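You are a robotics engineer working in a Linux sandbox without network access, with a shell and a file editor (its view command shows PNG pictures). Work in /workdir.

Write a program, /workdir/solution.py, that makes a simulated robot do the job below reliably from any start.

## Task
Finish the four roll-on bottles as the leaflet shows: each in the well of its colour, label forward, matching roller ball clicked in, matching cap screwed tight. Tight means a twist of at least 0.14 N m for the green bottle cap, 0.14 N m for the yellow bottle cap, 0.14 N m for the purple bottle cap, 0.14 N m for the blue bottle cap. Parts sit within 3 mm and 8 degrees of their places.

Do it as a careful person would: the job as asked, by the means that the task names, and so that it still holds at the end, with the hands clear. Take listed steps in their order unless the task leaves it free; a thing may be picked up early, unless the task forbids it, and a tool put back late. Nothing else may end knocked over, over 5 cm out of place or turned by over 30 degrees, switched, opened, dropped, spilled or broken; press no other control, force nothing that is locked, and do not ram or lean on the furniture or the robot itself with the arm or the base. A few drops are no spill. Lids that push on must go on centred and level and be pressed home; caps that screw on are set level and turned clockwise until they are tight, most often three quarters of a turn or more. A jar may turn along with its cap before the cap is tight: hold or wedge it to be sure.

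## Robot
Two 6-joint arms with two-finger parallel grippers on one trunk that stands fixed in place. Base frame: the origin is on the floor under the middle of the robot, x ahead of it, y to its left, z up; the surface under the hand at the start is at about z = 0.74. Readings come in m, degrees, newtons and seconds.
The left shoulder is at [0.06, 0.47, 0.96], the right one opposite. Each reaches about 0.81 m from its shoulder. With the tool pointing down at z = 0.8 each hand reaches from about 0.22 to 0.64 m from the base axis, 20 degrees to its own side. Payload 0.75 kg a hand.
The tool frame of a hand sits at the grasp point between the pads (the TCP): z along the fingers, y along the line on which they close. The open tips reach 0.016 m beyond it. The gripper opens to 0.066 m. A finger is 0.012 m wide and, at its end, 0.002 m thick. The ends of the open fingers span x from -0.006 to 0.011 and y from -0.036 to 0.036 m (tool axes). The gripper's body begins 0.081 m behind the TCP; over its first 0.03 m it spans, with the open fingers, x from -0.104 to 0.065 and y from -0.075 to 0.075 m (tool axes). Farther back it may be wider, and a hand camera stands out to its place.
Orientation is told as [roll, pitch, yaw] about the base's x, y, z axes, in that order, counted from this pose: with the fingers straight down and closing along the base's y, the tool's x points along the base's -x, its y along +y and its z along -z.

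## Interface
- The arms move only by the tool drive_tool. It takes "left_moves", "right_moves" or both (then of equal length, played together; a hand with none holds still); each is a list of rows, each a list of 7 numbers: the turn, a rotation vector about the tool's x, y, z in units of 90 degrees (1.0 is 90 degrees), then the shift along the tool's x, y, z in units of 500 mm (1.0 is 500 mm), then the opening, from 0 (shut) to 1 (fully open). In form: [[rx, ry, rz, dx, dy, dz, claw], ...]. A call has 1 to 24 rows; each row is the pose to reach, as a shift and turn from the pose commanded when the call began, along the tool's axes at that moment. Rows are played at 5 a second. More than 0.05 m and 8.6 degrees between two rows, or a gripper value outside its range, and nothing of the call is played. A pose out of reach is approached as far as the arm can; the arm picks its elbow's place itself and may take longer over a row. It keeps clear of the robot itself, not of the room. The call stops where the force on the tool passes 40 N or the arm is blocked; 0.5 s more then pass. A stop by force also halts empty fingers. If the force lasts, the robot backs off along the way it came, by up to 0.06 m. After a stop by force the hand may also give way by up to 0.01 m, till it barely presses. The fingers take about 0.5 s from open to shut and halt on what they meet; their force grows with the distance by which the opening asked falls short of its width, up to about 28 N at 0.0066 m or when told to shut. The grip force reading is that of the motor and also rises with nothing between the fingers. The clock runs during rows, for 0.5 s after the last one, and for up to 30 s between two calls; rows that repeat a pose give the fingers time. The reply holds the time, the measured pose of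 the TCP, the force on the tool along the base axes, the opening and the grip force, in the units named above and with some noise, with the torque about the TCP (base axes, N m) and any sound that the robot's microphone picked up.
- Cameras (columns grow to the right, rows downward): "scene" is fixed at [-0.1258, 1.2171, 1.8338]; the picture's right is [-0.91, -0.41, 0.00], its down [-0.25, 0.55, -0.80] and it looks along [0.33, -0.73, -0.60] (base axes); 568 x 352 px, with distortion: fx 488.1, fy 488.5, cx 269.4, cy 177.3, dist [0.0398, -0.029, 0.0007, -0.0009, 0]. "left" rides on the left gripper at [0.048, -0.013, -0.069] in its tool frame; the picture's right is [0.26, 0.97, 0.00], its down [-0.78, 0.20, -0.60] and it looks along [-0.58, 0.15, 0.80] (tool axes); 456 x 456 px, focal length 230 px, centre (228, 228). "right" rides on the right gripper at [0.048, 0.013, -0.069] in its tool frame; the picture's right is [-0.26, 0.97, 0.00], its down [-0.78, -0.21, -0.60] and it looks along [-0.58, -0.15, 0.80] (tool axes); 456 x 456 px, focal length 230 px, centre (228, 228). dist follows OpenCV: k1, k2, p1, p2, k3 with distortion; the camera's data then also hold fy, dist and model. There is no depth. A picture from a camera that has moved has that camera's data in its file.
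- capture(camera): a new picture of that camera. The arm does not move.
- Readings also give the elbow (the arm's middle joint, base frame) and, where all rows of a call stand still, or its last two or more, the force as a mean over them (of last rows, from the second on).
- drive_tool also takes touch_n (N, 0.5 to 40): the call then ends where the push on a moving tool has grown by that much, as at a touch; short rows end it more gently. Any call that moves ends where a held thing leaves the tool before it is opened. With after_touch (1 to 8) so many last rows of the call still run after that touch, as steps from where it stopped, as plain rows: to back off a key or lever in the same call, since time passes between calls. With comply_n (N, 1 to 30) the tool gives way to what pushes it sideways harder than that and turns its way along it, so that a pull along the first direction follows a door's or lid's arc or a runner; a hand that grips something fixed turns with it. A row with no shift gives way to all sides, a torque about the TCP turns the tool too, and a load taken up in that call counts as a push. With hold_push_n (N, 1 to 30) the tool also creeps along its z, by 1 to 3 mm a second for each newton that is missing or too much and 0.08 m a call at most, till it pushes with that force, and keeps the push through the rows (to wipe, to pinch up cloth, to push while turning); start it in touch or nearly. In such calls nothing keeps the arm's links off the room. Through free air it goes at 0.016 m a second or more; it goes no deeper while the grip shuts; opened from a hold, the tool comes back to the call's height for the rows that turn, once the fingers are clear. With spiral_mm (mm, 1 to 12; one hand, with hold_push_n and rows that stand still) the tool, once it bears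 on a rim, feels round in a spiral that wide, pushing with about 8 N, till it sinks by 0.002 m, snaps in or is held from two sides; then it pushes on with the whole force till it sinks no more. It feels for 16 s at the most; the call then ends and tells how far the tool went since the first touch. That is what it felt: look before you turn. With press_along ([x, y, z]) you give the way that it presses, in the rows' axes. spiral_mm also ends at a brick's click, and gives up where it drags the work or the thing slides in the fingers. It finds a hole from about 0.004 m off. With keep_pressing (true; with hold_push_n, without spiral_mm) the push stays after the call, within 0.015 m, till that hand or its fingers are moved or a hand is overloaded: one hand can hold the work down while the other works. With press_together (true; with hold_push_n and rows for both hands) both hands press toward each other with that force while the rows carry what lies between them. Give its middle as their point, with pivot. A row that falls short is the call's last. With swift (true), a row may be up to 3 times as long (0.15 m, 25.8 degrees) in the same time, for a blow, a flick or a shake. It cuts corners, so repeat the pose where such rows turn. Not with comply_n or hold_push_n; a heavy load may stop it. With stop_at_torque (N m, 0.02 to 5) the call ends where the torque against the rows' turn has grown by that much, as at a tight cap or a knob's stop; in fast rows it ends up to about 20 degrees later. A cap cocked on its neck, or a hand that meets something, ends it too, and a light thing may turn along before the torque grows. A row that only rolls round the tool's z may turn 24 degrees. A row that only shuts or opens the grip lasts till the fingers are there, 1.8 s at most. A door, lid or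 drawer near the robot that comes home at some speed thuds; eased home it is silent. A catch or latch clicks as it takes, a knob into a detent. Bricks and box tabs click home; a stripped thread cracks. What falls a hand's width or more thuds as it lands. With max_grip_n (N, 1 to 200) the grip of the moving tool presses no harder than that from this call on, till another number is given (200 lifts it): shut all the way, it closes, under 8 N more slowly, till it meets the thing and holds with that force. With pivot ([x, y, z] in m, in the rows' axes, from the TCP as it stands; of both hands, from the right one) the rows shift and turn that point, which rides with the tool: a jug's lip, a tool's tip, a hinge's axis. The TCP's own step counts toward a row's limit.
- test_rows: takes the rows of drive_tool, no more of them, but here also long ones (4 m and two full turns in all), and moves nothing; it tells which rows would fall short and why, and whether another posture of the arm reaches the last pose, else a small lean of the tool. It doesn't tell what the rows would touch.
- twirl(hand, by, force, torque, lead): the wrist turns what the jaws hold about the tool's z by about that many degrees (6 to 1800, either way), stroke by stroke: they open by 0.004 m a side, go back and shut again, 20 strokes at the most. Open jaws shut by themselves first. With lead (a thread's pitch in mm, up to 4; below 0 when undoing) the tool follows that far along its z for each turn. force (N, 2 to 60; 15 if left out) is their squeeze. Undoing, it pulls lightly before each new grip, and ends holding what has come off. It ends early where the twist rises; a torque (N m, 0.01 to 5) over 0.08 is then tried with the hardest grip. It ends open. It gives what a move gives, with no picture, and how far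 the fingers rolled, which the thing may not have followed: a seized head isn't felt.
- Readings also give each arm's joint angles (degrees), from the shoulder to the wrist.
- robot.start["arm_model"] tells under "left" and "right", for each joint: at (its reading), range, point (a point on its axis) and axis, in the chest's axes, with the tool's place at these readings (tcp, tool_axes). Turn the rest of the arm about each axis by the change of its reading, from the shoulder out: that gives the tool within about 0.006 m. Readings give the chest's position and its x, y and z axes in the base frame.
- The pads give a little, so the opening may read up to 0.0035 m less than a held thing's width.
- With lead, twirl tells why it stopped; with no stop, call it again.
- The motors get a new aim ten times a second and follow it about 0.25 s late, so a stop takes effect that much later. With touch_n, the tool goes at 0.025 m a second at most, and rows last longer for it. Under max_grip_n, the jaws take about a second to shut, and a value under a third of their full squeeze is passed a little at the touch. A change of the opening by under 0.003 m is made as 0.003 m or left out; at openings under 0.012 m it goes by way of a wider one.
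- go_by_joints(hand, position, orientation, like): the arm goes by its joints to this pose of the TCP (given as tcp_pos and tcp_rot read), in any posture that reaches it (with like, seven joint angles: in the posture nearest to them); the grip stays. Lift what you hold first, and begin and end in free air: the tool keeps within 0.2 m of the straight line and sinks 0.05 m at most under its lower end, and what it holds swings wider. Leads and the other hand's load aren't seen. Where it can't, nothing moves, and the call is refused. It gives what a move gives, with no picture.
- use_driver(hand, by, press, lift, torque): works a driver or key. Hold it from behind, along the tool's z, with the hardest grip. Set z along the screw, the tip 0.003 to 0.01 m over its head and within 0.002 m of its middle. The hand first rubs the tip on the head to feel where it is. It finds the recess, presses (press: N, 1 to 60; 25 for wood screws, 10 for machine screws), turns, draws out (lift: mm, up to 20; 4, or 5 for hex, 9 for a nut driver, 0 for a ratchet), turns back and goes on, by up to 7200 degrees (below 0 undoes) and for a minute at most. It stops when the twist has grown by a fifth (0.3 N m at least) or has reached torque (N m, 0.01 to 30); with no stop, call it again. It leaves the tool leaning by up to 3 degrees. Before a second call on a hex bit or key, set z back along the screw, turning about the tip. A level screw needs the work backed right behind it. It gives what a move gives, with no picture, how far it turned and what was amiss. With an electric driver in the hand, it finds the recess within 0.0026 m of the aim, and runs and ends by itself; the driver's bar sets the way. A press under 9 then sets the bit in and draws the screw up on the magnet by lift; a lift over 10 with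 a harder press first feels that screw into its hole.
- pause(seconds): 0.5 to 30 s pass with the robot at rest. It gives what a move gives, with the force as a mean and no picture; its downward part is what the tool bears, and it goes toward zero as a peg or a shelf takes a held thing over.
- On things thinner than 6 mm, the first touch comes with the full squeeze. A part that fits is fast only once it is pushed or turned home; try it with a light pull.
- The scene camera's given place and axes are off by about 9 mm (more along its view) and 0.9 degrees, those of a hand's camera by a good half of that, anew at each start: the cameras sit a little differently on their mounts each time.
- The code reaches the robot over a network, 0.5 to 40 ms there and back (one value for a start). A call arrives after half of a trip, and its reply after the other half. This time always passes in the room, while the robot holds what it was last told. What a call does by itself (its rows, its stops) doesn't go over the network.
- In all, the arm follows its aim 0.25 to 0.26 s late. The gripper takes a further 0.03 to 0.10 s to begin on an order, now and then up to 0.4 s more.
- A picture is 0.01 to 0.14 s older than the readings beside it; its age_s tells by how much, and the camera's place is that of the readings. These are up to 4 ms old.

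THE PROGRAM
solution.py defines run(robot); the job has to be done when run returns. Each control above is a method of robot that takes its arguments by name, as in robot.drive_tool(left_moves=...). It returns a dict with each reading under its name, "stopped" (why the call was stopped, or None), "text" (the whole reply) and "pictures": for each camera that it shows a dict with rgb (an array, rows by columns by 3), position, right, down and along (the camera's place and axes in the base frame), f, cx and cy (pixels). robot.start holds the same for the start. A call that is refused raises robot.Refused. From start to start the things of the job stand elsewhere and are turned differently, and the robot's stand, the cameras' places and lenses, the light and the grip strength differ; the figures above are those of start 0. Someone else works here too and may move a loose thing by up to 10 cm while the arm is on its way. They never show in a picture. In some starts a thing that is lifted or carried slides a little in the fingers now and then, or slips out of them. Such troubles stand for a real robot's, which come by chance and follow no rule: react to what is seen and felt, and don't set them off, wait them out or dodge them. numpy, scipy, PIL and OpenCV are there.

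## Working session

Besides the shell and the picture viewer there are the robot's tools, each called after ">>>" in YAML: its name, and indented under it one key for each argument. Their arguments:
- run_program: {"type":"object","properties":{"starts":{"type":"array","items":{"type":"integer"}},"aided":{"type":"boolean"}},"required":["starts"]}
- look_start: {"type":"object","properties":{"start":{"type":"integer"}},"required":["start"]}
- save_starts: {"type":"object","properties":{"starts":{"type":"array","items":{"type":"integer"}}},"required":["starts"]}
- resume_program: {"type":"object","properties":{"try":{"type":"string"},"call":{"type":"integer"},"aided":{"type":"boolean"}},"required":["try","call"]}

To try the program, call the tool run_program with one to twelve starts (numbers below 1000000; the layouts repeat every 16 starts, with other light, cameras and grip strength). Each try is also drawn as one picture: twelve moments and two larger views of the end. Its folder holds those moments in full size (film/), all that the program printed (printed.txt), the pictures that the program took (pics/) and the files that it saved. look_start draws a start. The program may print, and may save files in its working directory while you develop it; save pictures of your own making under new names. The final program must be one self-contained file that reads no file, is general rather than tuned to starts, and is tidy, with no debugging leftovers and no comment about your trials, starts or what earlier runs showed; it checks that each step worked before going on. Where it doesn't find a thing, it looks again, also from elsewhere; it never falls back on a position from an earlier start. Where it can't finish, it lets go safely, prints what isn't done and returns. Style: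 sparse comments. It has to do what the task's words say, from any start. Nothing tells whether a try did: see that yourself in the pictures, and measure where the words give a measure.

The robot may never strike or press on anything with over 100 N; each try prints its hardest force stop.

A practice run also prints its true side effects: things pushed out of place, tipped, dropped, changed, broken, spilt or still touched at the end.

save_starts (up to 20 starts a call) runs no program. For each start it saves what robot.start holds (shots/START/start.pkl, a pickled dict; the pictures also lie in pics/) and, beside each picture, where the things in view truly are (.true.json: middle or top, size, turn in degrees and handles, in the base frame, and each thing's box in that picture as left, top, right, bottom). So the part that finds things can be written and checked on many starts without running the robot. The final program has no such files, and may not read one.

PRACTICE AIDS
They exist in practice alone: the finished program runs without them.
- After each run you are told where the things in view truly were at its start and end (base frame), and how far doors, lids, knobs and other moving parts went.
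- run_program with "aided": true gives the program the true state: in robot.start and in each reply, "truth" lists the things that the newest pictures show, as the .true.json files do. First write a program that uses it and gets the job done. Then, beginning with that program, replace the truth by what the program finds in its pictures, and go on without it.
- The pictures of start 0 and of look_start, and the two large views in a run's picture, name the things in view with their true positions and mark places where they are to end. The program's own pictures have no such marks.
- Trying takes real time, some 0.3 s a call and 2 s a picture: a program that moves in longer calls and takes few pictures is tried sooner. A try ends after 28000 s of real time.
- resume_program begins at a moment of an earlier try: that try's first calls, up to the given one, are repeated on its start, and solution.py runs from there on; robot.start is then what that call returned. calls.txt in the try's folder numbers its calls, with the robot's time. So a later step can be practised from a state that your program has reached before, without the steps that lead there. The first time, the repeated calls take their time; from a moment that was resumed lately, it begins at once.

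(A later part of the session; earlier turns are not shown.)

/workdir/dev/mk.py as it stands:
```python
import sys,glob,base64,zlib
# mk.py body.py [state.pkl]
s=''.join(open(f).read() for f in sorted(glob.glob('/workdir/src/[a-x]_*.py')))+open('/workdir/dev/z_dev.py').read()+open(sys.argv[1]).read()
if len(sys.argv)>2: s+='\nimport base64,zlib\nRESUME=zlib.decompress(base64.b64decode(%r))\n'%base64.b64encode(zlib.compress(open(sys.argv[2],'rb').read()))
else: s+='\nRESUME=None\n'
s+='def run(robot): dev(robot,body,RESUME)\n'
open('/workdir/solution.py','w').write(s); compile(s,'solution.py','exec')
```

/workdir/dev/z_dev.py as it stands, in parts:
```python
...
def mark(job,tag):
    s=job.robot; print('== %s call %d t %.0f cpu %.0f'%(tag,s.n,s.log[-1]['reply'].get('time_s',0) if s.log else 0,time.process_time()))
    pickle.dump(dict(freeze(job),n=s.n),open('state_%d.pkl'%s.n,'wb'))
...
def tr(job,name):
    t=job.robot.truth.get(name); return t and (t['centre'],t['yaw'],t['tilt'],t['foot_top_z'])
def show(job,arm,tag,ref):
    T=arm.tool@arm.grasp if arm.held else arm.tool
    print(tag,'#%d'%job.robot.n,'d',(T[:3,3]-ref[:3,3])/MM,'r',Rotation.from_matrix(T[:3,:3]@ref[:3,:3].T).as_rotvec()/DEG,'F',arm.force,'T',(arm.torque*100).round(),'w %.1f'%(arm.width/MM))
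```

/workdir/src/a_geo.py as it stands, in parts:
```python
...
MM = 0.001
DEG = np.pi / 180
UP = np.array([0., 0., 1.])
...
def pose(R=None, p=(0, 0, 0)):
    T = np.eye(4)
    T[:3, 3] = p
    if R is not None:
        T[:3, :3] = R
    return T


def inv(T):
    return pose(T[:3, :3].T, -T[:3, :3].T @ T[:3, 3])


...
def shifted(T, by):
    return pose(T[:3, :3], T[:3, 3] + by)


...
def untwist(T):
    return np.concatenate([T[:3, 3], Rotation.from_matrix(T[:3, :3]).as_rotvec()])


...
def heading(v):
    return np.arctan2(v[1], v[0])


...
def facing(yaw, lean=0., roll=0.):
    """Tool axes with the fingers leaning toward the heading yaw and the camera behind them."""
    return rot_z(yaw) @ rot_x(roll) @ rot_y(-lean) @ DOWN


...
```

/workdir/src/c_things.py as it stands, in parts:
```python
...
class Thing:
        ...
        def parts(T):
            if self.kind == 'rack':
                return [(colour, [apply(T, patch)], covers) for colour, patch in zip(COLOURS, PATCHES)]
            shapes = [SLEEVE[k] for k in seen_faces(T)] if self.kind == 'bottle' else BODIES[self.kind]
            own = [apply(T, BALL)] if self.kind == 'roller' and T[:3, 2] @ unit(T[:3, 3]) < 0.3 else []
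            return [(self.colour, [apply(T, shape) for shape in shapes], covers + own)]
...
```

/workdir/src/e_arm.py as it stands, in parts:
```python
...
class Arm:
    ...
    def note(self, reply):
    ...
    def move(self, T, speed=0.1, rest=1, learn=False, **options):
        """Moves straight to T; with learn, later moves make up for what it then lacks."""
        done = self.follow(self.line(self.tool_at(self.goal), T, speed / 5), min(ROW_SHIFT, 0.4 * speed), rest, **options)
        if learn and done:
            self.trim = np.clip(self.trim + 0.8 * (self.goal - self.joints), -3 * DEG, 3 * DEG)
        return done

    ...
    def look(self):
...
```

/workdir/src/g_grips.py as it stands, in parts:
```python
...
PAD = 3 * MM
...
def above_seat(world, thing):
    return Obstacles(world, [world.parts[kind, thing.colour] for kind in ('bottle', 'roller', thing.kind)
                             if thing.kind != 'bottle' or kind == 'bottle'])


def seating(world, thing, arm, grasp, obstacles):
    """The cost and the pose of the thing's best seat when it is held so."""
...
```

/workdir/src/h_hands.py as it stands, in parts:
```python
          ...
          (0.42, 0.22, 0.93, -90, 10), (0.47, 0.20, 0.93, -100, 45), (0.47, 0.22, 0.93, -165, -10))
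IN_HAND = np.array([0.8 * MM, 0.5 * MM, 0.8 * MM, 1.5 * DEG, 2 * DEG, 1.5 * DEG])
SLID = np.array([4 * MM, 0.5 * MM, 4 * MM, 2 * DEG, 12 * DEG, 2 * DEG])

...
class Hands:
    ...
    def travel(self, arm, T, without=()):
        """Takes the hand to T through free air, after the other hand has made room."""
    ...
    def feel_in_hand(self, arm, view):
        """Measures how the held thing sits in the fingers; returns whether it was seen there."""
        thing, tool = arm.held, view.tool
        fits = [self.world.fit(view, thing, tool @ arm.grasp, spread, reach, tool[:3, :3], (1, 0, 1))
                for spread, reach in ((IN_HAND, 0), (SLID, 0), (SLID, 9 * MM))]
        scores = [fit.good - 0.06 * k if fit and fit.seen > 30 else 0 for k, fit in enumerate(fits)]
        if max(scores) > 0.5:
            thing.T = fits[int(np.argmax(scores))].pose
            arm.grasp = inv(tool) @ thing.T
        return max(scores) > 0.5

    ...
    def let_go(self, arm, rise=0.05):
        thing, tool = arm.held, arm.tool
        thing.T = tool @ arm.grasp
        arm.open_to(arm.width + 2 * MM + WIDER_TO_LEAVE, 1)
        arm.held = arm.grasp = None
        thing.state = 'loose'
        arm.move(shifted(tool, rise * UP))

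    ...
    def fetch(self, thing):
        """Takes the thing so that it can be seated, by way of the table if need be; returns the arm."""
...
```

View /workdir/v/a.png

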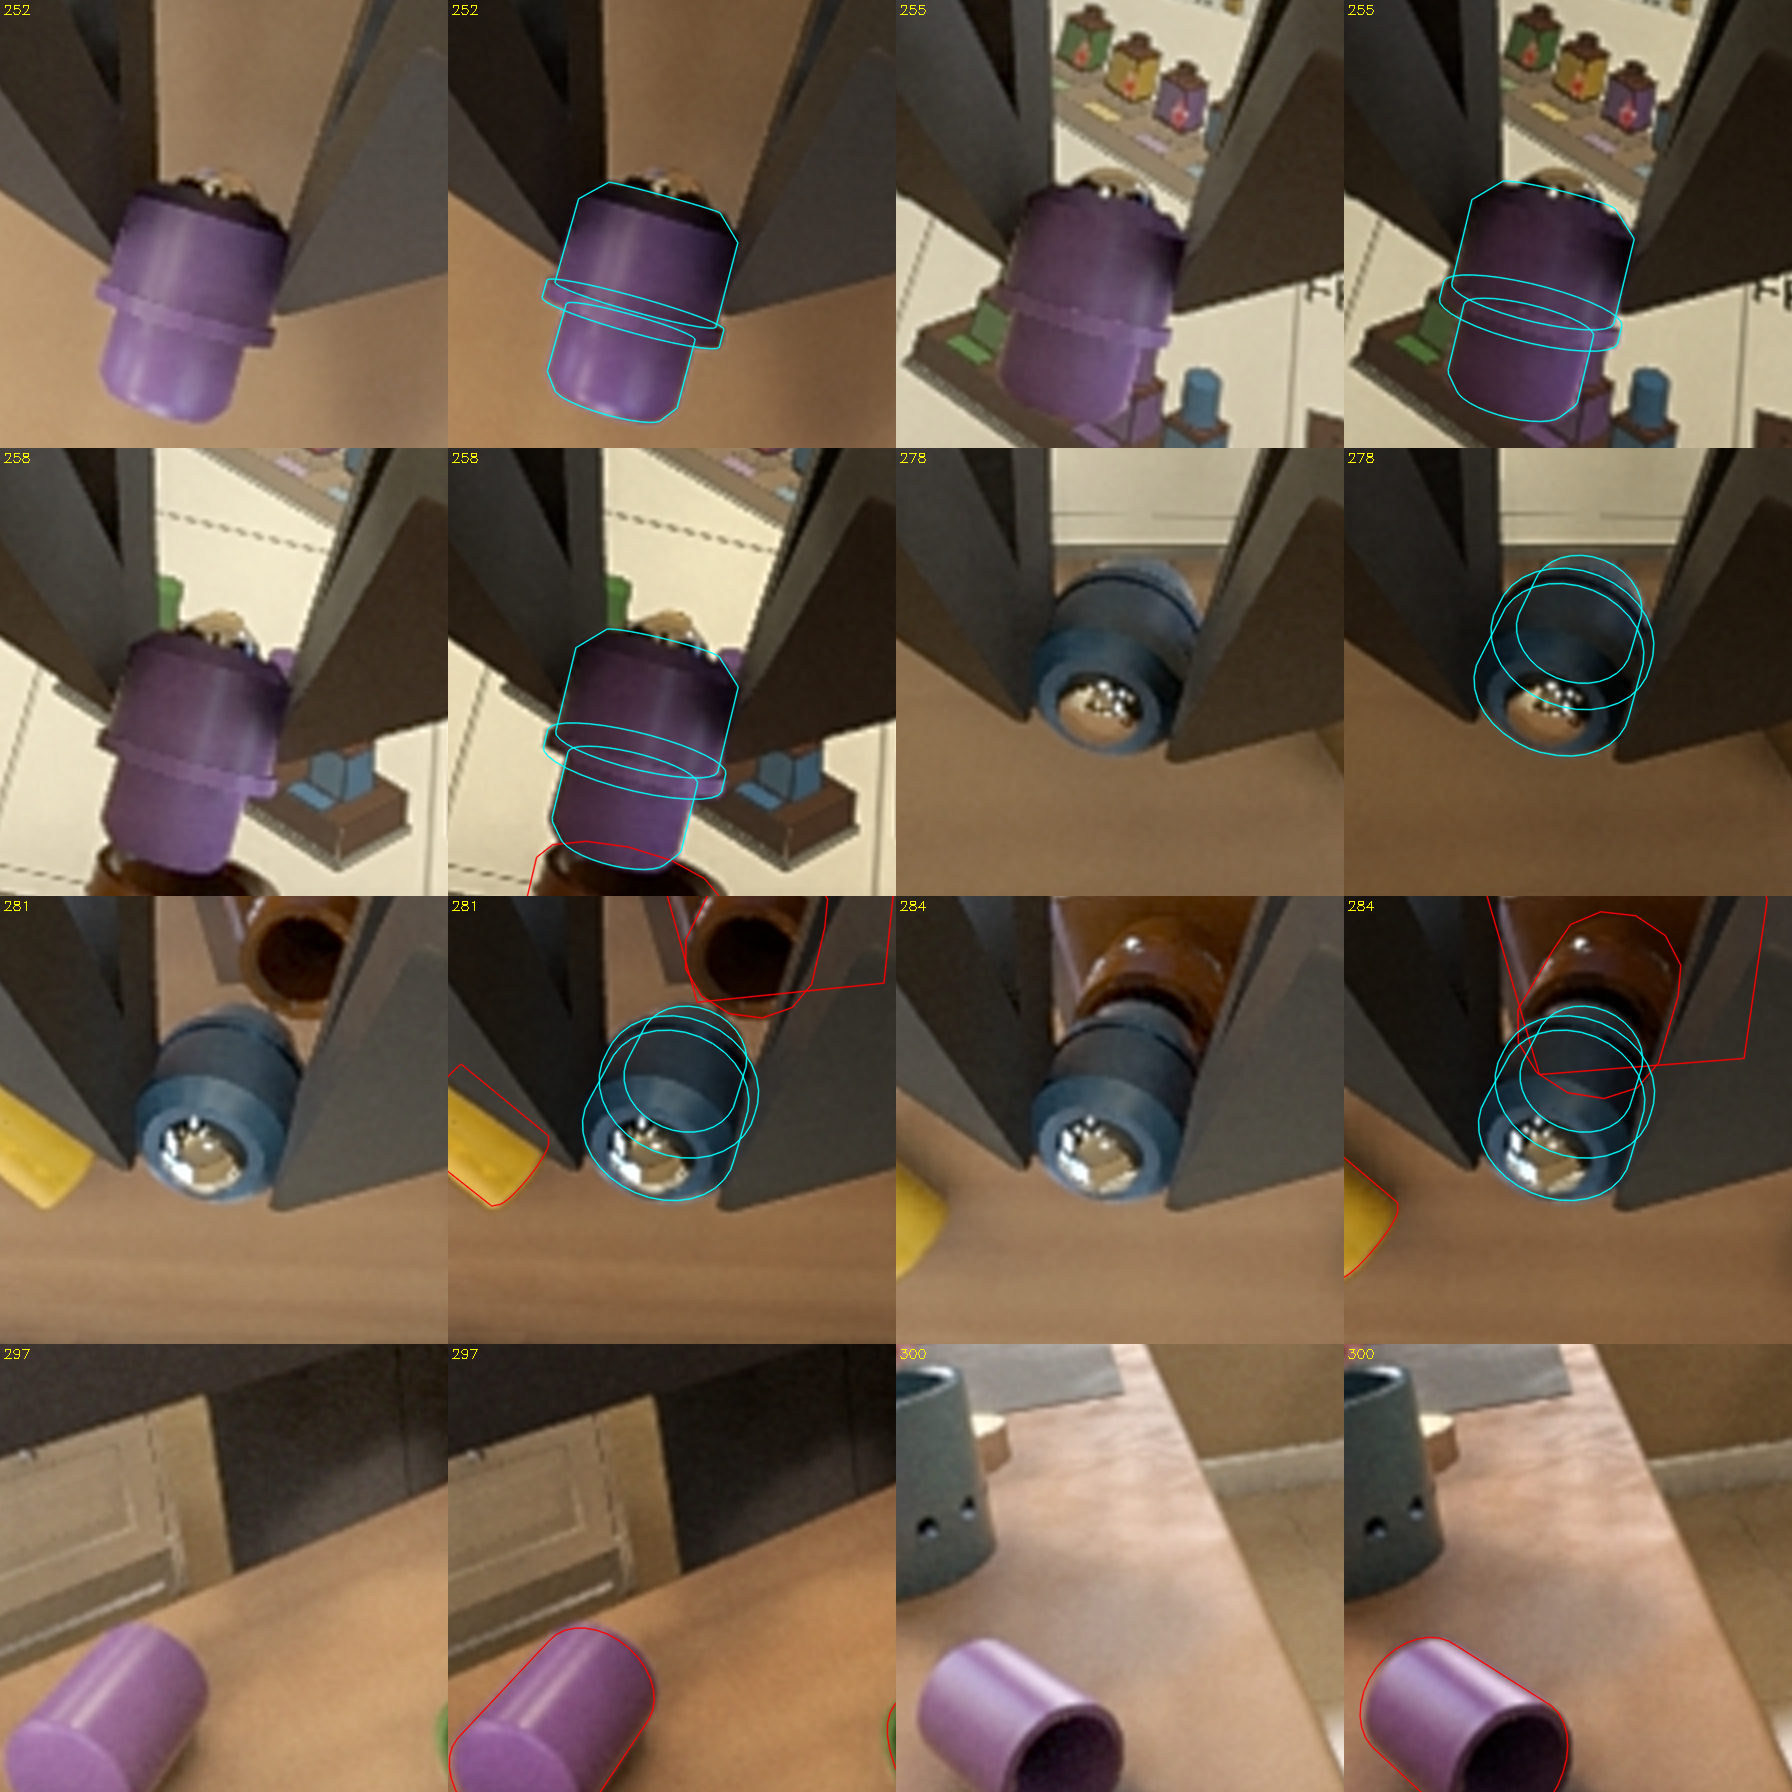

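```bash
cd /workdir && python3 - <<'E'
s=open('src/h_hands.py').read()
s=s.replace("IN_HAND = np.array([0.8 * MM, 0.5 * MM, 0.8 * MM, 1.5 * DEG, 2 * DEG, 1.5 * DEG])\nSLID = np.array([4 * MM, 0.5 * MM, 4 * MM, 2 * DEG, 12 * DEG, 2 * DEG])",
"""IN_HAND = np.array([0.3 * MM, 0.3 * MM, 0.3 * MM, 0.7 * DEG, 0.4 * DEG, 0.7 * DEG])
SLID = np.array([4 * MM, 0.5 * MM, 4 * MM, 1 * DEG, 0.7 * DEG, 1 * DEG])
SWUNG = np.array([4 * MM, 0.5 * MM, 4 * MM, 3 * DEG, 12 * DEG, 3 * DEG])""")
s=s.replace("((IN_HAND, 0), (SLID, 0), (SLID, 9 * MM))]","((IN_HAND, 0), (SLID, 9 * MM), (SWUNG, 9 * MM))]").replace("fit.good - 0.06 * k if","fit.good - 0.1 * k if")
open('src/h_hands.py','w').write(s)
E
cat > dev/b5.py <<'E'
def body(job):
    global VERBOSE
    W=job.world; c='blue'; r=W.parts['cap',c]
    P=lambda: (arm.look(),print('    ',tr(job,c+' bottle cap'),tr(job,c+' roll-on bottle'),tr(job,'bottle rack')[:2]))
    arm=job.fetch(r); g0=arm.grasp
    _,seat=seating(W,r,arm,arm.grasp,above_seat(W,r))
    job.travel(arm,shifted(seat@inv(arm.grasp),.045*UP))
    v=arm.look(); ok=job.feel_in_hand(arm,v); print(c,'in hand',ok,untwist(arm.grasp@inv(g0))[3:]/DEG,(arm.grasp-g0)[:3,3]/MM,'lean',np.arccos(-arm.tool[2,2])/DEG*np.sign(-arm.tool[2,0]))
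    tool=seat@inv(arm.grasp)
    arm.move(shifted(tool,.036*UP),learn=True); arm.move(shifted(tool,.028*UP),.04,learn=True); show(job,arm,'over',seat); P()
    mark(job,'cap over')
    for d in (18,12,6,2,-2,-6):
        arm.move(shifted(tool,d*MM*UP),.03); show(job,arm,'down %d'%d,seat)
    P(); mark(job,'cap on')
    arm.move(arm.tool); job.let_go(arm); r.state='fitted'; P()
    arm=job.arms[1]; top=seat[:3,3]+[0,0,.0165]
    T=pose(facing(heading(top-arm.shoulder)),top-[0,0,.004]); T=T@pose(None,[-PAD,0,0])
    arm.opening=.04; job.travel(arm,shifted(T,.035*UP)); P(); arm.move(shifted(T,.018*UP),learn=True); arm.move(T,.04); show(job,arm,'regrasp',T)
    mark(job,'regrasp')
    VERBOSE=True
    for k in range(8):
        arm.note(job.robot.twirl(hand=arm.side,by=90,force=15,torque=0.2)); show(job,arm,'twirl',T); P()
E
python3 dev/mk.py dev/b5.py runs/011_start1/state_300.pkl
```

```text
(no output)
```

>>> resume_program:
  try: "011_start1"
  call: 300
  aided: true

```text
start 1: the program ran to its end; ended at 663 s after 46 calls; force stops 1, the hardest at 40 N; side effects: none; picture: runs/012_start1/film.png
truly, at the start (base frame, m): bottle rack middle [0.455, -0.058, 0.756], turned -90.0 degrees; green roll-on bottle middle [0.34, -0.043, 0.777], turned -12.0 degrees; yellow roll-on bottle middle [0.675, 0.22, 0.777], turned -41.0 degrees; purple roll-on bottle middle [0.439, 0.229, 0.777], turned 44.0 degrees; blue roll-on bottle middle [0.333, 0.198, 0.777], turned 49.0 degrees; green roller ball insert middle [0.394, 0.175, 0.748], turned 129.0 degrees; green bottle cap middle [0.352, -0.246, 0.752], turned -87.0 degrees; yellow roller ball insert middle [0.545, 0.189, 0.749], turned -134.0 degrees; yellow bottle cap middle [0.545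, -0.249, 0.752], turned -145.0 degrees; purple roller ball insert middle [0.457, -0.228, 0.749], turned 107.0 degrees; purple bottle cap middle [0.298, -0.302, 0.752], turned 123.0 degrees; blue roller ball insert middle [0.529, 0.103, 0.748], turned 83.0 degrees; blue bottle cap middle [0.316, 0.04, 0.752], turned 19.0 degrees; warmer chimney middle [0.34, -0.42, 0.767], turned -90.0 degrees; brass collar middle [0.435, -0.385, 0.747], turned -90.0 degrees; melting cup middle [0.54, -0.415, 0.762], turned -90.0 degrees
truly, at the end (base frame, m): bottle rack middle [0.455, -0.058, 0.756], turned -89.0 degrees; green roll-on bottle middle [0.461, 0.024, 0.787], turned -90.0 degrees; yellow roll-on bottle middle [0.461, -0.03, 0.787], turned -90.0 degrees; purple roll-on bottle middle [0.432, -0.095, 0.787], turned -42.0 degrees; blue roll-on bottle middle [0.462, -0.14, 0.787], turned -91.0 degrees; green roller ball insert middle [0.461, 0.024, 0.828], turned 165.0 degrees; green bottle cap middle [0.352, -0.246, 0.752], turned -87.0 degrees; yellow roller ball insert middle [0.461, -0.03, 0.828], turned 169.0 degrees; purple roller ball insert middle [0.392, -0.097, 0.787], turned 94.0 degrees; purple bottle cap middle [0.298, -0.302, 0.752], turned 123.0 degrees; blue roller ball insert middle [0.529, 0.103, 0.748], turned 83.0 degrees; blue bottle cap middle [0.462, -0.14, 0.826], turned -146.0 degrees; roller holder middle [0.575, -0.04, 0.746], turned -90.0 degrees; brass collar middle [0.435, -0.385, 0.747], turned -90.0 degrees; roll-on leaflet middle [0.739, -0.107, 0.873], turned -89.0 degrees; melting cup middle [0.54, -0.415, 0.762], turned -90.0 degrees
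6], -89.0)
   #335 twirl ['dev:1531', 'body:1560'] | stops so far: 1, the hardest at 40 N ; fingers rolled: 90.0 ; strokes: 2
twirl #335 d [-0.6 -1.8 -1.2] r [  -0.6   -0.6 -148.9] F [-2.5 -1.2  0.6] T [-5.  5. -2.] w 37.6
   #336 capture ['body:1560', '<lambda>:1542', 'look:902'] | taken
     ([0.462, -0.14, 0.83], -65.0, 0, [0.813, 0.846]) ([0.462, -0.14, 0.787], -89.0, 0, [0.75, 0.824]) ([0.455, -0.058, 0.756], -89.0)
   #337 twirl ['dev:1531', 'body:1560'] | stops so far: 1, the hardest at 40 N ; fingers rolled: 90.0 ; strokes: 2
twirl #337 d [-0.4 -1.  -0.9] r [  -0.7   -0.5 -118.6] F [-1.  -0.5  0.5] T [-9. 11.  7.] w 37.6
   #338 capture ['body:1560', '<lambda>:1542', 'look:902'] | taken
     ([0.462, -0.14, 0.829], -154.0, 0, [0.812, 0.845]) ([0.462, -0.14, 0.787], -90.0, 0, [0.75, 0.824]) ([0.455, -0.058, 0.756], -89.0)
   #339 twirl ['dev:1531', 'body:1560'] | stops so far: 1, the hardest at 40 N ; fingers rolled: 90.0 ; strokes: 2
twirl #339 d [-1.1 -1.2  0.5] r [  -0.9   -1.1 -148.2] F [-1.4 -1.4  0.8] T [-8.  7.  1.] w 37.7
   #340 capture ['body:1560', '<lambda>:1542', 'look:902'] | taken
     ([0.461, -0.14, 0.828], 119.0, 0, [0.812, 0.845]) ([0.461, -0.14, 0.787], -90.0, 0, [0.75, 0.824]) ([0.455, -0.058, 0.756], -89.0)
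   #341 twirl ['dev:1531', 'body:1560'] | stops so far: 1, the hardest at 40 N ; fingers rolled: 90.0 ; strokes: 2
twirl #341 d [-2.  -2.3 -1.8] r [  -1.3   -0.3 -117.8] F [ 1.9  1.3 -0.2] T [-2.  5.  2.] w 36.8
   #342 capture ['body:1560', '<lambda>:1542', 'look:902'] | taken
     ([0.462, -0.14, 0.827], 31.0, 0, [0.811, 0.844]) ([0.462, -0.14, 0.787], -91.0, 0, [0.75, 0.824]) ([0.455, -0.058, 0.756], -89.0)
   #343 twirl ['dev:1531', 'body:1560'] | stops so far: 1, the hardest at 40 N ; fingers rolled: 90.0 ; strokes: 2
twirl #343 d [-2.8 -2.2 -2.2] r [  -1.1   -0.9 -147.2] F [3.7 2.9 0.4] T [-7. 10.  0.] w 37.9
   #344 capture ['body:1560', '<lambda>:1542', 'look:902'] | taken
     ([0.462, -0.14, 0.827], -58.0, 0, [0.81, 0.843]) ([0.462, -0.14, 0.787], -91.0, 0, [0.75, 0.824]) ([0.455, -0.058, 0.756], -89.0)
   #345 twirl ['dev:1531', 'body:1560'] | stops so far: 1, the hardest at 40 N ; fingers rolled: 90.0 ; strokes: 2
twirl #345 d [-2.2 -0.2  0.1] r [  -1.3   -0.1 -116.7] F [-5.1 -2.7 -0.6] T [  2. -16.   1.] w 37.8
   #346 capture ['body:1560', '<lambda>:1542', 'look:902'] | taken
     ([0.462, -0.14, 0.826], -146.0, 0, [0.809, 0.842]) ([0.462, -0.14, 0.787], -91.0, 0, [0.75, 0.824]) ([0.455, -0.058, 0.756], -89.0)
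```

```bash
cd /workdir && cat runs/012_start1/printed.txt | grep -v taken | cut -c1-200 | head -22
```

```text
blue in hand True [0.1 0.  0.1] [-0.1  0.1 -0. ] lean -59.60223193799037
over #313 d [ 0.7 -2.1 26.1] r [-0.   0.1 -0.1] F [-1.9 -1.2  2. ] T [6. 5. 2.] w 23.8
     ([0.462, -0.141, 0.857], 179.0, 1, [0.84, 0.874]) ([0.462, -0.14, 0.787], -89.0, 0, [0.75, 0.824]) ([0.455, -0.058, 0.756], -90.0)
== cap over call 314 t 0 cpu 1
down 18 #315 d [-0.7 -2.  16.2] r [-0.2  0.2 -0.3] F [-2.3 -2.9  2. ] T [10. 12.  5.] w 23.8
down 12 #316 d [-0.7 -1.8 10. ] r [-0.3  0.3 -0.1] F [-1.1 -2.4  2.3] T [ 5. 11.  4.] w 23.8
down 6 #317 d [-0.7 -1.6  5.4] r [-0.1  0.1 -0.2] F [-1.9 -1.7  2.4] T [4. 9. 1.] w 23.8
down 2 #318 d [-1.  -1.4  0.9] r [-0.   0.3 -0.2] F [-1.6 -3.7  1.5] T [ 7.  6. -2.] w 23.8
down -2 #319 d [1.6 0.8 1. ] r [-0.3 -0.1 -0.2] F [-6.9 -7.5  6.6] T [-11.  22.  11.] w 23.8
down -6 #320 d [4.5 1.3 1.5] r [-0.4 -0.8  0. ] F [-5.8 -6.   7.4] T [-22.  15. -14.] w 23.9
     ([0.466, -0.138, 0.832], 179.0, 3, [0.815, 0.85]) ([0.463, -0.139, 0.788], -89.0, 3, [0.75, 0.826]) ([0.455, -0.058, 0.756], -90.0)
== cap on call 321 t 0 cpu 2
     ([0.461, -0.14, 0.831], -164.0, 0, [0.815, 0.848]) ([0.461, -0.141, 0.787], -89.0, 0, [0.75, 0.824]) ([0.455, -0.058, 0.756], -89.0)
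     ([0.461, -0.14, 0.831], -164.0, 0, [0.815, 0.848]) ([0.461, -0.141, 0.787], -89.0, 0, [0.75, 0.824]) ([0.455, -0.058, 0.756], -89.0)
regrasp #330 d [ 0.3 -0.6 -0.4] r [ 0.2  0.2 -0.3] F [-0.2 -0.2  2.1] T [-6. 15. -1.] w 39.8
== regrasp call 330 t 526 cpu 2
   #331 twirl ['dev:1531', 'body:1560'] | stops so far: 1, the hardest at 40 N ; fingers rolled: 90.0 ; strokes: 2
twirl #331 d [ 0.1 -3.2 -4.6] r [ -0.4   0.2 -90. ] F [-0.6  0.2  0.9] T [-5.  3.  2.] w 38.0
     ([0.462, -0.14, 0.831], 108.0, 0, [0.814, 0.847]) ([0.462, -0.14, 0.787], -91.0, 0, [0.75, 0.824]) ([0.455, -0.058, 0.756], -89.0)
   #333 twirl ['dev:1531', 'body:1560'] | stops so far: 1, the hardest at 40 N ; fingers rolled: 90.0 ; strokes: 3
twirl #333 d [ 0.4 -0.5 -1. ] r [  -0.3   -0.1 -119.1] F [-3.3 -3.   0.2] T [-1. -3.  5.] w 37.7
     ([0.461, -0.14, 0.83], 22.0, 0, [0.814, 0.847]) ([0.461, -0.14, 0.787], -90.0, 0, [0.75, 0.824]) ([0.455, -0.058, 0.756], -89.0)
```

```bash
cd /workdir; ls; ls src dev runs; wc -l src/*.py
```

```text
dev
pics
runs
shots
solution.py
src
start0
v
dev:
b1.py
b2.py
b3.py
b4.py
b5.py
base0.py
cal0.pkl
cal0.py
cams.pkl
col.pkl
crop.py
e1.py
e2.py
e3.py
e4.py
kin.py
lv.py
mk.py
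ml.py
mont.py
mont2.py
off.py
sv.py
t1.py
t10.py
t11.py
t12.py
t13.py
t14.py
t15.py
t16.py
t17.py
t18.py
t19.py
t2.py
t20.py
t21.py
t22.py
t23.py
t24.py
t25.py
t26.py
t27.py
t3.py
t4.py
t5.py
t6.py
t7.py
t8.py
t9.py
top.py
truth.py
vis0.py
w0.pkl
w1.pkl
w10.pkl
w12.pkl
w14.pkl
w15.pkl
w2.pkl
w3.pkl
w5.pkl
w6.pkl
w7.pkl
w9.pkl
z.py
z_dev.py

runs:
002_start1
003_start0
004_start0
005_start0
005_start2
005_start9
006_start17
006_start20
007_start0
007_start1
007_start10
007_start12
007_start14
007_start15
007_start2
007_start3
007_start5
007_start6
007_start7
007_start9
008_start0
008_start1
009_start1
010_start1
011_start1
012_start1

src:
a_geo.py
b_vis.py
c_things.py
d_world.py
e_arm.py
f_plan.py
g_grips.py
h_hands.py
i_job.py
  132 src/a_geo.py
  237 src/b_vis.py
  188 src/c_things.py
  206 src/d_world.py
  146 src/e_arm.py
  206 src/f_plan.py
  153 src/g_grips.py
  196 src/h_hands.py
   22 src/i_job.py
 1486 total
```

```bash
cd /workdir; cat src/a_geo.py src/b_vis.py
```

```text
"""Finishes four roll-on bottles: bottles into the rack, rollers clicked in, caps screwed tight."""
import itertools

import cv2
import numpy as np
from scipy.spatial.transform import Rotation

COLOURS = ('green', 'yellow', 'purple', 'blue')
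TABLE = 0.74
MM = 0.001
DEG = np.pi / 180
UP = np.array([0., 0., 1.])


class Trouble(Exception):
    """A step did not work."""


# ---------------------------------------------------------------- geometry

def rot_x(a):
    c, s = np.cos(a), np.sin(a)
    return np.array([[1., 0, 0], [0, c, -s], [0, s, c]])


def rot_y(a):
    c, s = np.cos(a), np.sin(a)
    return np.array([[c, 0, s], [0, 1., 0], [-s, 0, c]])


def rot_z(a):
    c, s = np.cos(a), np.sin(a)
    return np.array([[c, -s, 0], [s, c, 0], [0, 0, 1.]])


def turn(vector):
    return cv2.Rodrigues(np.asarray(vector, float))[0]


def pose(R=None, p=(0, 0, 0)):
    T = np.eye(4)
    T[:3, 3] = p
    if R is not None:
        T[:3, :3] = R
    return T


def inv(T):
    return pose(T[:3, :3].T, -T[:3, :3].T @ T[:3, 3])


def apply(T, points):
    return np.asarray(points) @ T[:3, :3].T + T[:3, 3]


def shifted(T, by):
    return pose(T[:3, :3], T[:3, 3] + by)


def twist(x):
    return pose(turn(x[3:6]), x[:3])


def untwist(T):
    return np.concatenate([T[:3, 3], Rotation.from_matrix(T[:3, :3]).as_rotvec()])


def norm(v):
    return float(np.linalg.norm(v))


def unit(v):
    return np.asarray(v) / (norm(v) + 1e-12)


def wrap(angle, period=2 * np.pi):
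    return (angle + period / 2) % period - period / 2


def heading(v):
    return np.arctan2(v[1], v[0])


def ramp(x, a, b):
    return np.clip((x - a) / (b - a), 0, 1)


def box(x, y, z):
    """Corners of a box whose extents are given in mm."""
    return np.array(list(itertools.product(x, y, z)), float) * MM


def lathe(*profile, n=32):
    """Points of a round body whose (radius, height) pairs are given in mm."""
    a = np.arange(n) * 2 * np.pi / n
    return np.vstack([np.column_stack([r * np.cos(a), r * np.sin(a), np.full(n, z)]) for r, z in profile]) * MM


# ---------------------------------------------------------------- kinematics

DOWN = np.diag([-1., 1., -1.])
SIDES = {'left': 1, 'right': -1}
UPPER_ARM, ELBOW_BEND = np.hypot(0.3, 0.05955), np.arctan2(0.05955, 0.3)
FOREARM, HAND = 0.3, 0.1997


def facing(yaw, lean=0., roll=0.):
    """Tool axes with the fingers leaning toward the heading yaw and the camera behind them."""
    return rot_z(yaw) @ rot_x(roll) @ rot_y(-lean) @ DOWN


def forward(shoulder, q):
    """The tool's pose and the elbow's place at the joint angles q."""
    waist = rot_z(q[0])
    elbow = shoulder + waist @ rot_y(q[1] + ELBOW_BEND)[:, 2] * UPPER_ARM
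    forearm = waist @ rot_y(q[1] + q[2])
    R = forearm @ rot_z(q[3]) @ rot_y(q[4]) @ rot_z(q[5])
    return pose(R, elbow + forearm[:, 2] * FOREARM + R[:, 2] * HAND), elbow


def backward(shoulder, T):
    """The joint angles for a tool pose; out of reach, the arm is stretched toward it."""
    w = T[:3, 3] - T[:3, 2] * HAND - shoulder
    waist = heading(w)
    bend = np.arccos(np.clip((w @ w - UPPER_ARM ** 2 - FOREARM ** 2) / (2 * UPPER_ARM * FOREARM), -1, 1))
    upper = np.arctan2(np.hypot(w[0], w[1]), w[2]) - np.arctan2(FOREARM * np.sin(bend),
                                                                UPPER_ARM + FOREARM * np.cos(bend))
    M = (rot_z(waist) @ rot_y(upper + bend)).T @ T[:3, :3]
    return np.array([waist, upper - ELBOW_BEND, bend + ELBOW_BEND, np.arctan2(M[1, 2], M[0, 2]),
                     np.arccos(np.clip(M[2, 2], -1, 1)), np.arctan2(M[2, 1], -M[2, 0])])


# ---------------------------------------------------------------- pictures

WOOD = np.array([0.32, -0.46])
MOUNTS = {'left': pose(turn(np.radians([-31.15, -23.98, 72.42])), [0.0478, -0.0127, -0.069]),
          'right': pose(turn(np.radians([-25.7, -33.37, 100.8])), [0.0478, 0.0127, -0.069])}
BLADE = np.array([[8.09, 0.3, 15.56], [7.9, 1.93, 15.97], [-1.49, 0, 14.31], [18.69, 24.43, -36.39],
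                  [-27.33, 7.26, -57.08], [18, 5.5, -37.8], [-1.3, 1, 13.8]]) * MM
KNUCKLE = np.array([[18, 5, -34], [25, 5, -41], [25, 26, -41], [19, 26, -35], [20, 6, -62], [20, 27, -62],
                    [-27, 7, -53], [-27, 7, -62], [-27, 26, -62], [25, 6, -52], [25, 27, -52]]) * MM


def jaws(shape, width):
    return [(shape + [0, width / 2, 0]) * [1, sign, 1] for sign in (-1, 1)]


def sample(image, uv):
    uv = uv.astype(np.float32)
    return cv2.remap(image, uv[..., 0], uv[..., 1], cv2.INTER_LINEAR, borderMode=cv2.BORDER_REPLICATE)


class View:
    """A hand camera's picture; u and v are its log colour ratios, balanced on the wooden table."""

    def __init__(self, picture, arm=None, joints=None, width=0.066):
        self.rgb = np.asarray(picture['rgb'], np.float32)
        self.f, self.centre = picture['f'], np.array([picture['cx'], picture['cy']]) - 0.5
        self.arm, self.joints, self.width = arm, joints, width
        smooth = cv2.GaussianBlur(self.rgb, (0, 0), 0.7)
        log = np.log(smooth + 4)
        u, v, self.value = log[..., 0] - log[..., 1], log[..., 2] - log[..., 1], smooth.max(2)
        wood = (abs(u - WOOD[0] - 0.03) < 0.15) & (abs(v - WOOD[1]) < 0.25) & (self.value > 60)
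        self.wood = np.array([np.median(u[wood]), np.median(v[wood])]) if wood.mean() > 0.05 else WOOD
        cast = np.clip(self.wood - WOOD, -0.1, 0.1) * 0.7
        self.u, self.v = (u - cast[0]).astype(np.float32), (v - cast[1]).astype(np.float32)
        self.scores = {}

    @property
    def tool(self):
        return self.arm.tool_at(self.joints)

    @property
    def camera(self):
        return self.tool @ self.arm.mount

    def fingers(self):
        back = inv(self.arm.mount)
        return [apply(back, jaw) for shape in (BLADE, KNUCKLE) for jaw in jaws(shape, self.width)]

    def score(self, name):
        if name not in self.scores:
            u, v, value = self.u, self.v, self.value
            if name == 'green':
                m = np.minimum(ramp(u + 0.06 * v, 0.1, -0.1), ramp(v - 0.3 * u, -0.15, -0.35)) * ramp(value, 14, 30)
            elif name == 'blue':
                m = np.minimum(ramp(u + 0.3 * v, 0.02, -0.14), ramp(v, -0.34, -0.16)) * ramp(value, 20, 38)
            elif name == 'purple':
                m = np.minimum(ramp(u, 0.04, 0.18), ramp(v + 1.2 * u, 0.2, 0.52))
                m = np.minimum(m, ramp(u - 0.6 * v, 0.72, 0.54)) * ramp(value, 20, 38)
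            elif name == 'yellow':
                m = np.minimum(ramp(u + 0.1 * v, 0.48, 0.34), ramp(u, -0.02, 0.1))
                m = np.minimum(m, ramp(v + 0.9 * (u - 0.28), -0.62, -0.92)) * ramp(value, 30, 55)
            elif name == 'amber':
                m = np.minimum(ramp(v, -0.7, -1.0), ramp(u, 0.42, 0.54)) * ramp(value, 14, 30)
            else:
                m = -0.8 * np.log(value + 10)
            self.scores[name] = m.astype(np.float32)
        return self.scores[name]

    def project(self, points):
        return points[..., :2] / np.maximum(points[..., 2:], 1e-3) * self.f + self.centre

    def within(self, uv, margin=3):
        return ((uv > margin) & (uv < np.array(self.value.shape[::-1]) - 1 - margin)).all(-1)

    def on_plane(self, uv, height, camera):
        ray = camera[:3, :3] @ np.append((uv - self.centre) / self.f, 1)
        return camera[:3, 3] + ray * (height - camera[2, 3]) / min(ray[2], -1e-3)

    def mask(self, shapes, grow=0):
        m = np.zeros(self.value.shape, np.uint8)
        for shape in shapes:
            if shape[:, 2].min() > 0.002:
                cv2.fillConvexPoly(m, np.round(Hull(self, shape).uv).astype(np.int32), 1)
        return cv2.dilate(m, np.ones((2 * grow + 1,) * 2, np.uint8)) > 0


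class Hull:
    """The outline of a convex shape in a picture."""

    def __init__(self, view, shape):
        uv = view.project(shape)
        order = cv2.convexHull(uv.astype(np.float32), returnPoints=False)[:, 0]
        self.points, self.uv = shape[order], uv[order]
        edge = np.roll(self.uv, -1, 0) - self.uv
        self.lengths = np.linalg.norm(edge, axis=1) + 1e-9
        self.normals = np.column_stack([edge[:, 1], -edge[:, 0]]) / self.lengths[:, None]

    def holds(self, uv, margin=0.):
        return (uv @ self.normals.T - (self.uv * self.normals).sum(1) < margin).all(1)

    def samples(self, step):
        ends = np.concatenate([[0], np.cumsum(self.lengths)])
        along = np.arange(step / 2, min(ends[-1], 4000), step)
        k = np.searchsorted(ends, along) - 1
        a = along - ends[k]
        sharp = (self.normals * np.roll(self.normals, 1, 0)).sum(1) < 0.8
        keep = ~(sharp[k] & (a < 1.2) | np.roll(sharp, -1)[k] & (self.lengths[k] - a < 1.2))
        a = (a / self.lengths[k])[:, None]
        start, end = self.points[k], np.roll(self.points, -1, 0)[k]
        a = a * start[:, 2:] / (a * start[:, 2:] + (1 - a) * end[:, 2:])
        return (start * (1 - a) + end * a)[keep], self.normals[k][keep]


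def outline(view, shapes, covers, step=2.):
    """Points (camera frame) and picture normals on the visible border of a union of convex shapes."""
    hulls = [Hull(view, shape) for shape in shapes if shape[:, 2].min() > 0.01]
    covers = [Hull(view, shape) for shape in covers if shape[:, 2].min() > 0.002]
    rows = [np.zeros((0, 5))]
    for hull in hulls:
        points, normals = hull.samples(step)
        uv = view.project(points)
        keep = view.within(uv)
        for other in hulls:
            if other is not hull:
                keep &= ~other.holds(uv + 0.6 * normals, 0.3)
        for cover in covers:
            keep &= ~cover.holds(uv, 2.5)
        rows.append(np.hstack([points, normals])[keep])
    rows = np.vstack(rows)
    return rows[:, :3], rows[:, 3:]


def find_edges(view, name, uv, normals, reach):
    """How far along each normal the colour ends, and how clear that edge is."""
    half = int(2 * reach)
    t = np.arange(-half - 6, half + 7) * 0.5
    total = np.cumsum(sample(view.score(name), uv[:, None] + t[:, None] * normals[:, None]), 1)
    i = np.arange(6, 2 * half + 7)
    fall = (total[:, i - 1] - total[:, i - 5] - total[:, i + 4] + total[:, i]) / 4
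    best = np.argmax(fall * (1 - 0.35 * (t[i] / reach) ** 2), 1)
    offset, fine = t[i][best], np.arange(-12, 13) * 0.25
    for _ in range(2):
        profile = sample(view.rgb, uv[:, None] + (offset[:, None] + fine)[..., None] * normals[:, None])
        contrast = profile[:, 2:6].mean(1) - profile[:, -6:-2].mean(1)
        level = np.einsum('ntc,nc->nt', profile, contrast)
        slope = np.maximum(level[:, :-2] - level[:, 2:], 0)[:, 3:-3] ** 2
        offset = offset + (slope * fine[4:-4]).sum(1) / (slope.sum(1) + 1e-9)
    strength = np.linalg.norm(contrast, axis=1) / (profile.mean((1, 2)) + 40)
    return offset, ramp(fall[np.arange(len(uv)), best], 0.2, 0.45) * ramp(strength, 0.04, 0.15)


class Fit:
    """Moves a rigid model until its outline lies on the picture's colour edges.

    model(T) lists (colour, shapes, covers) in the camera frame for the model's pose T there. The guess
    is trusted to spread (three shifts, three turns) along axes, given in the camera frame.
    """

    def __init__(self, view, model, guess, spread, axes=None, start=None, reaches=(6, 4, 3, 2)):
        self.T = guess if start is None else start
        self.good = self.seen = 0.
        self.axes = np.eye(3) if axes is None else axes
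        prior = np.diag(np.append(spread, 0.15) ** -2.)
        for reach in reaches:
            found = self.measure(view, model, reach)
            if found is None:
                self.good = self.seen = 0.
                return
            J, offset, clear = found
            back = np.append(self.difference(guess), 0)
            x, scale = np.zeros(7), max(0.5, 0.3 * reach)
            for _ in range(6):
                weight = clear / (1 + ((offset - J @ x) / scale) ** 2) ** (2 if reach <= 3 else 1) / (1.4 * scale) ** 2
                data = J.T @ (J * weight[:, None])
                x = np.linalg.solve(data + prior, J.T @ (weight * offset) + prior @ back)
            self.T = pose(turn(self.axes @ x[3:6]) @ self.T[:3, :3], self.T[:3, 3] + self.axes @ x[:3])
        error = offset - J @ x
        hits = clear * np.exp(-0.5 * (error / 0.8) ** 4)
        self.good, self.seen = hits.mean(), 2 * hits.sum()
        self.spread = np.sqrt(np.diag(np.linalg.inv(data + prior)))[:6]
        pull = J.T @ (weight * error)
        share = data[:6, 6] / (data[6, 6] + prior[6, 6])
        self.information = data[:6, :6] - np.outer(share, data[6, :6])
        self.pull = pull[:6] - share * (pull[6] - prior[6, 6] * x[6])

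    def difference(self, T):
        """The shift and turn from the fitted pose to T, along the fit's axes."""
        spin = Rotation.from_matrix(T[:3, :3] @ self.T[:3, :3].T).as_rotvec()
        return np.concatenate([(T[:3, 3] - self.T[:3, 3]) @ self.axes, spin @ self.axes])

    def measure(self, view, model, reach):
        rows = []
        for name, shapes, covers in model(self.T):
            points, normals = outline(view, shapes, covers)
            if len(points):
                g = np.column_stack([normals, -(normals * points[:, :2]).sum(1) / points[:, 2]]) * view.f / points[:, 2:]
                rows.append(np.column_stack([g @ self.axes, np.cross(points - self.T[:3, 3], g) @ self.axes,
                                             np.ones(len(g)),
                                             *find_edges(view, name, view.project(points), normals, reach)]))
        if sum(map(len, rows)) < 8:
            return None
        rows = np.vstack(rows)
        return rows[:, :7], rows[:, 7], rows[:, 8]


def best_shift(view, model, T, shifts, blur=1.5):
    """Of the shifts (camera frame), the one that puts the model's outline best on its colour's edge."""
    total = np.zeros(len(shifts))
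    for name, shapes, covers in model(T):
        points, normals = outline(view, shapes, covers, 5.)
        if len(points):
            uv, score = view.project(points + shifts[:, None]), cv2.GaussianBlur(view.score(name), (0, 0), blur)
            total += np.clip(sample(score, uv - 2.5 * normals) - sample(score, uv + 2.5 * normals), -0.1, 0.6).sum(1)
    return shifted(T, shifts[np.argmax(total)])


def lattice(reach, step):
    ticks = [np.arange(-r, r + 1e-9, step) for r in np.broadcast_to(reach, 3)]
    return np.stack(np.meshgrid(*ticks), -1).reshape(-1, 3)


def find_mount(views, side):
    """The camera's true place on the hand, from where it sees the open fingers."""
    first = views[0]
    mean = View(dict(rgb=np.mean([view.rgb for view in views], 0), f=first.f,
                     cx=first.centre[0] + 0.5, cy=first.centre[1] + 0.5))
    pairs = list(zip(jaws(BLADE, first.width), jaws(KNUCKLE, first.width)))

    def model(T):
        return [('dark', [apply(T, blade)], [apply(T, knuckle)]) for blade, knuckle in pairs]

    guess = inv(MOUNTS[side])
    start = best_shift(mean, model, guess, lattice(18 * MM, 1.5 * MM))
    fit = Fit(mean, model, guess, [5 * MM] * 3 + [0.3 * DEG] * 3, start=start, reaches=(6, 4, 3, 2, 2))
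    return inv(fit.T), fit.good
```

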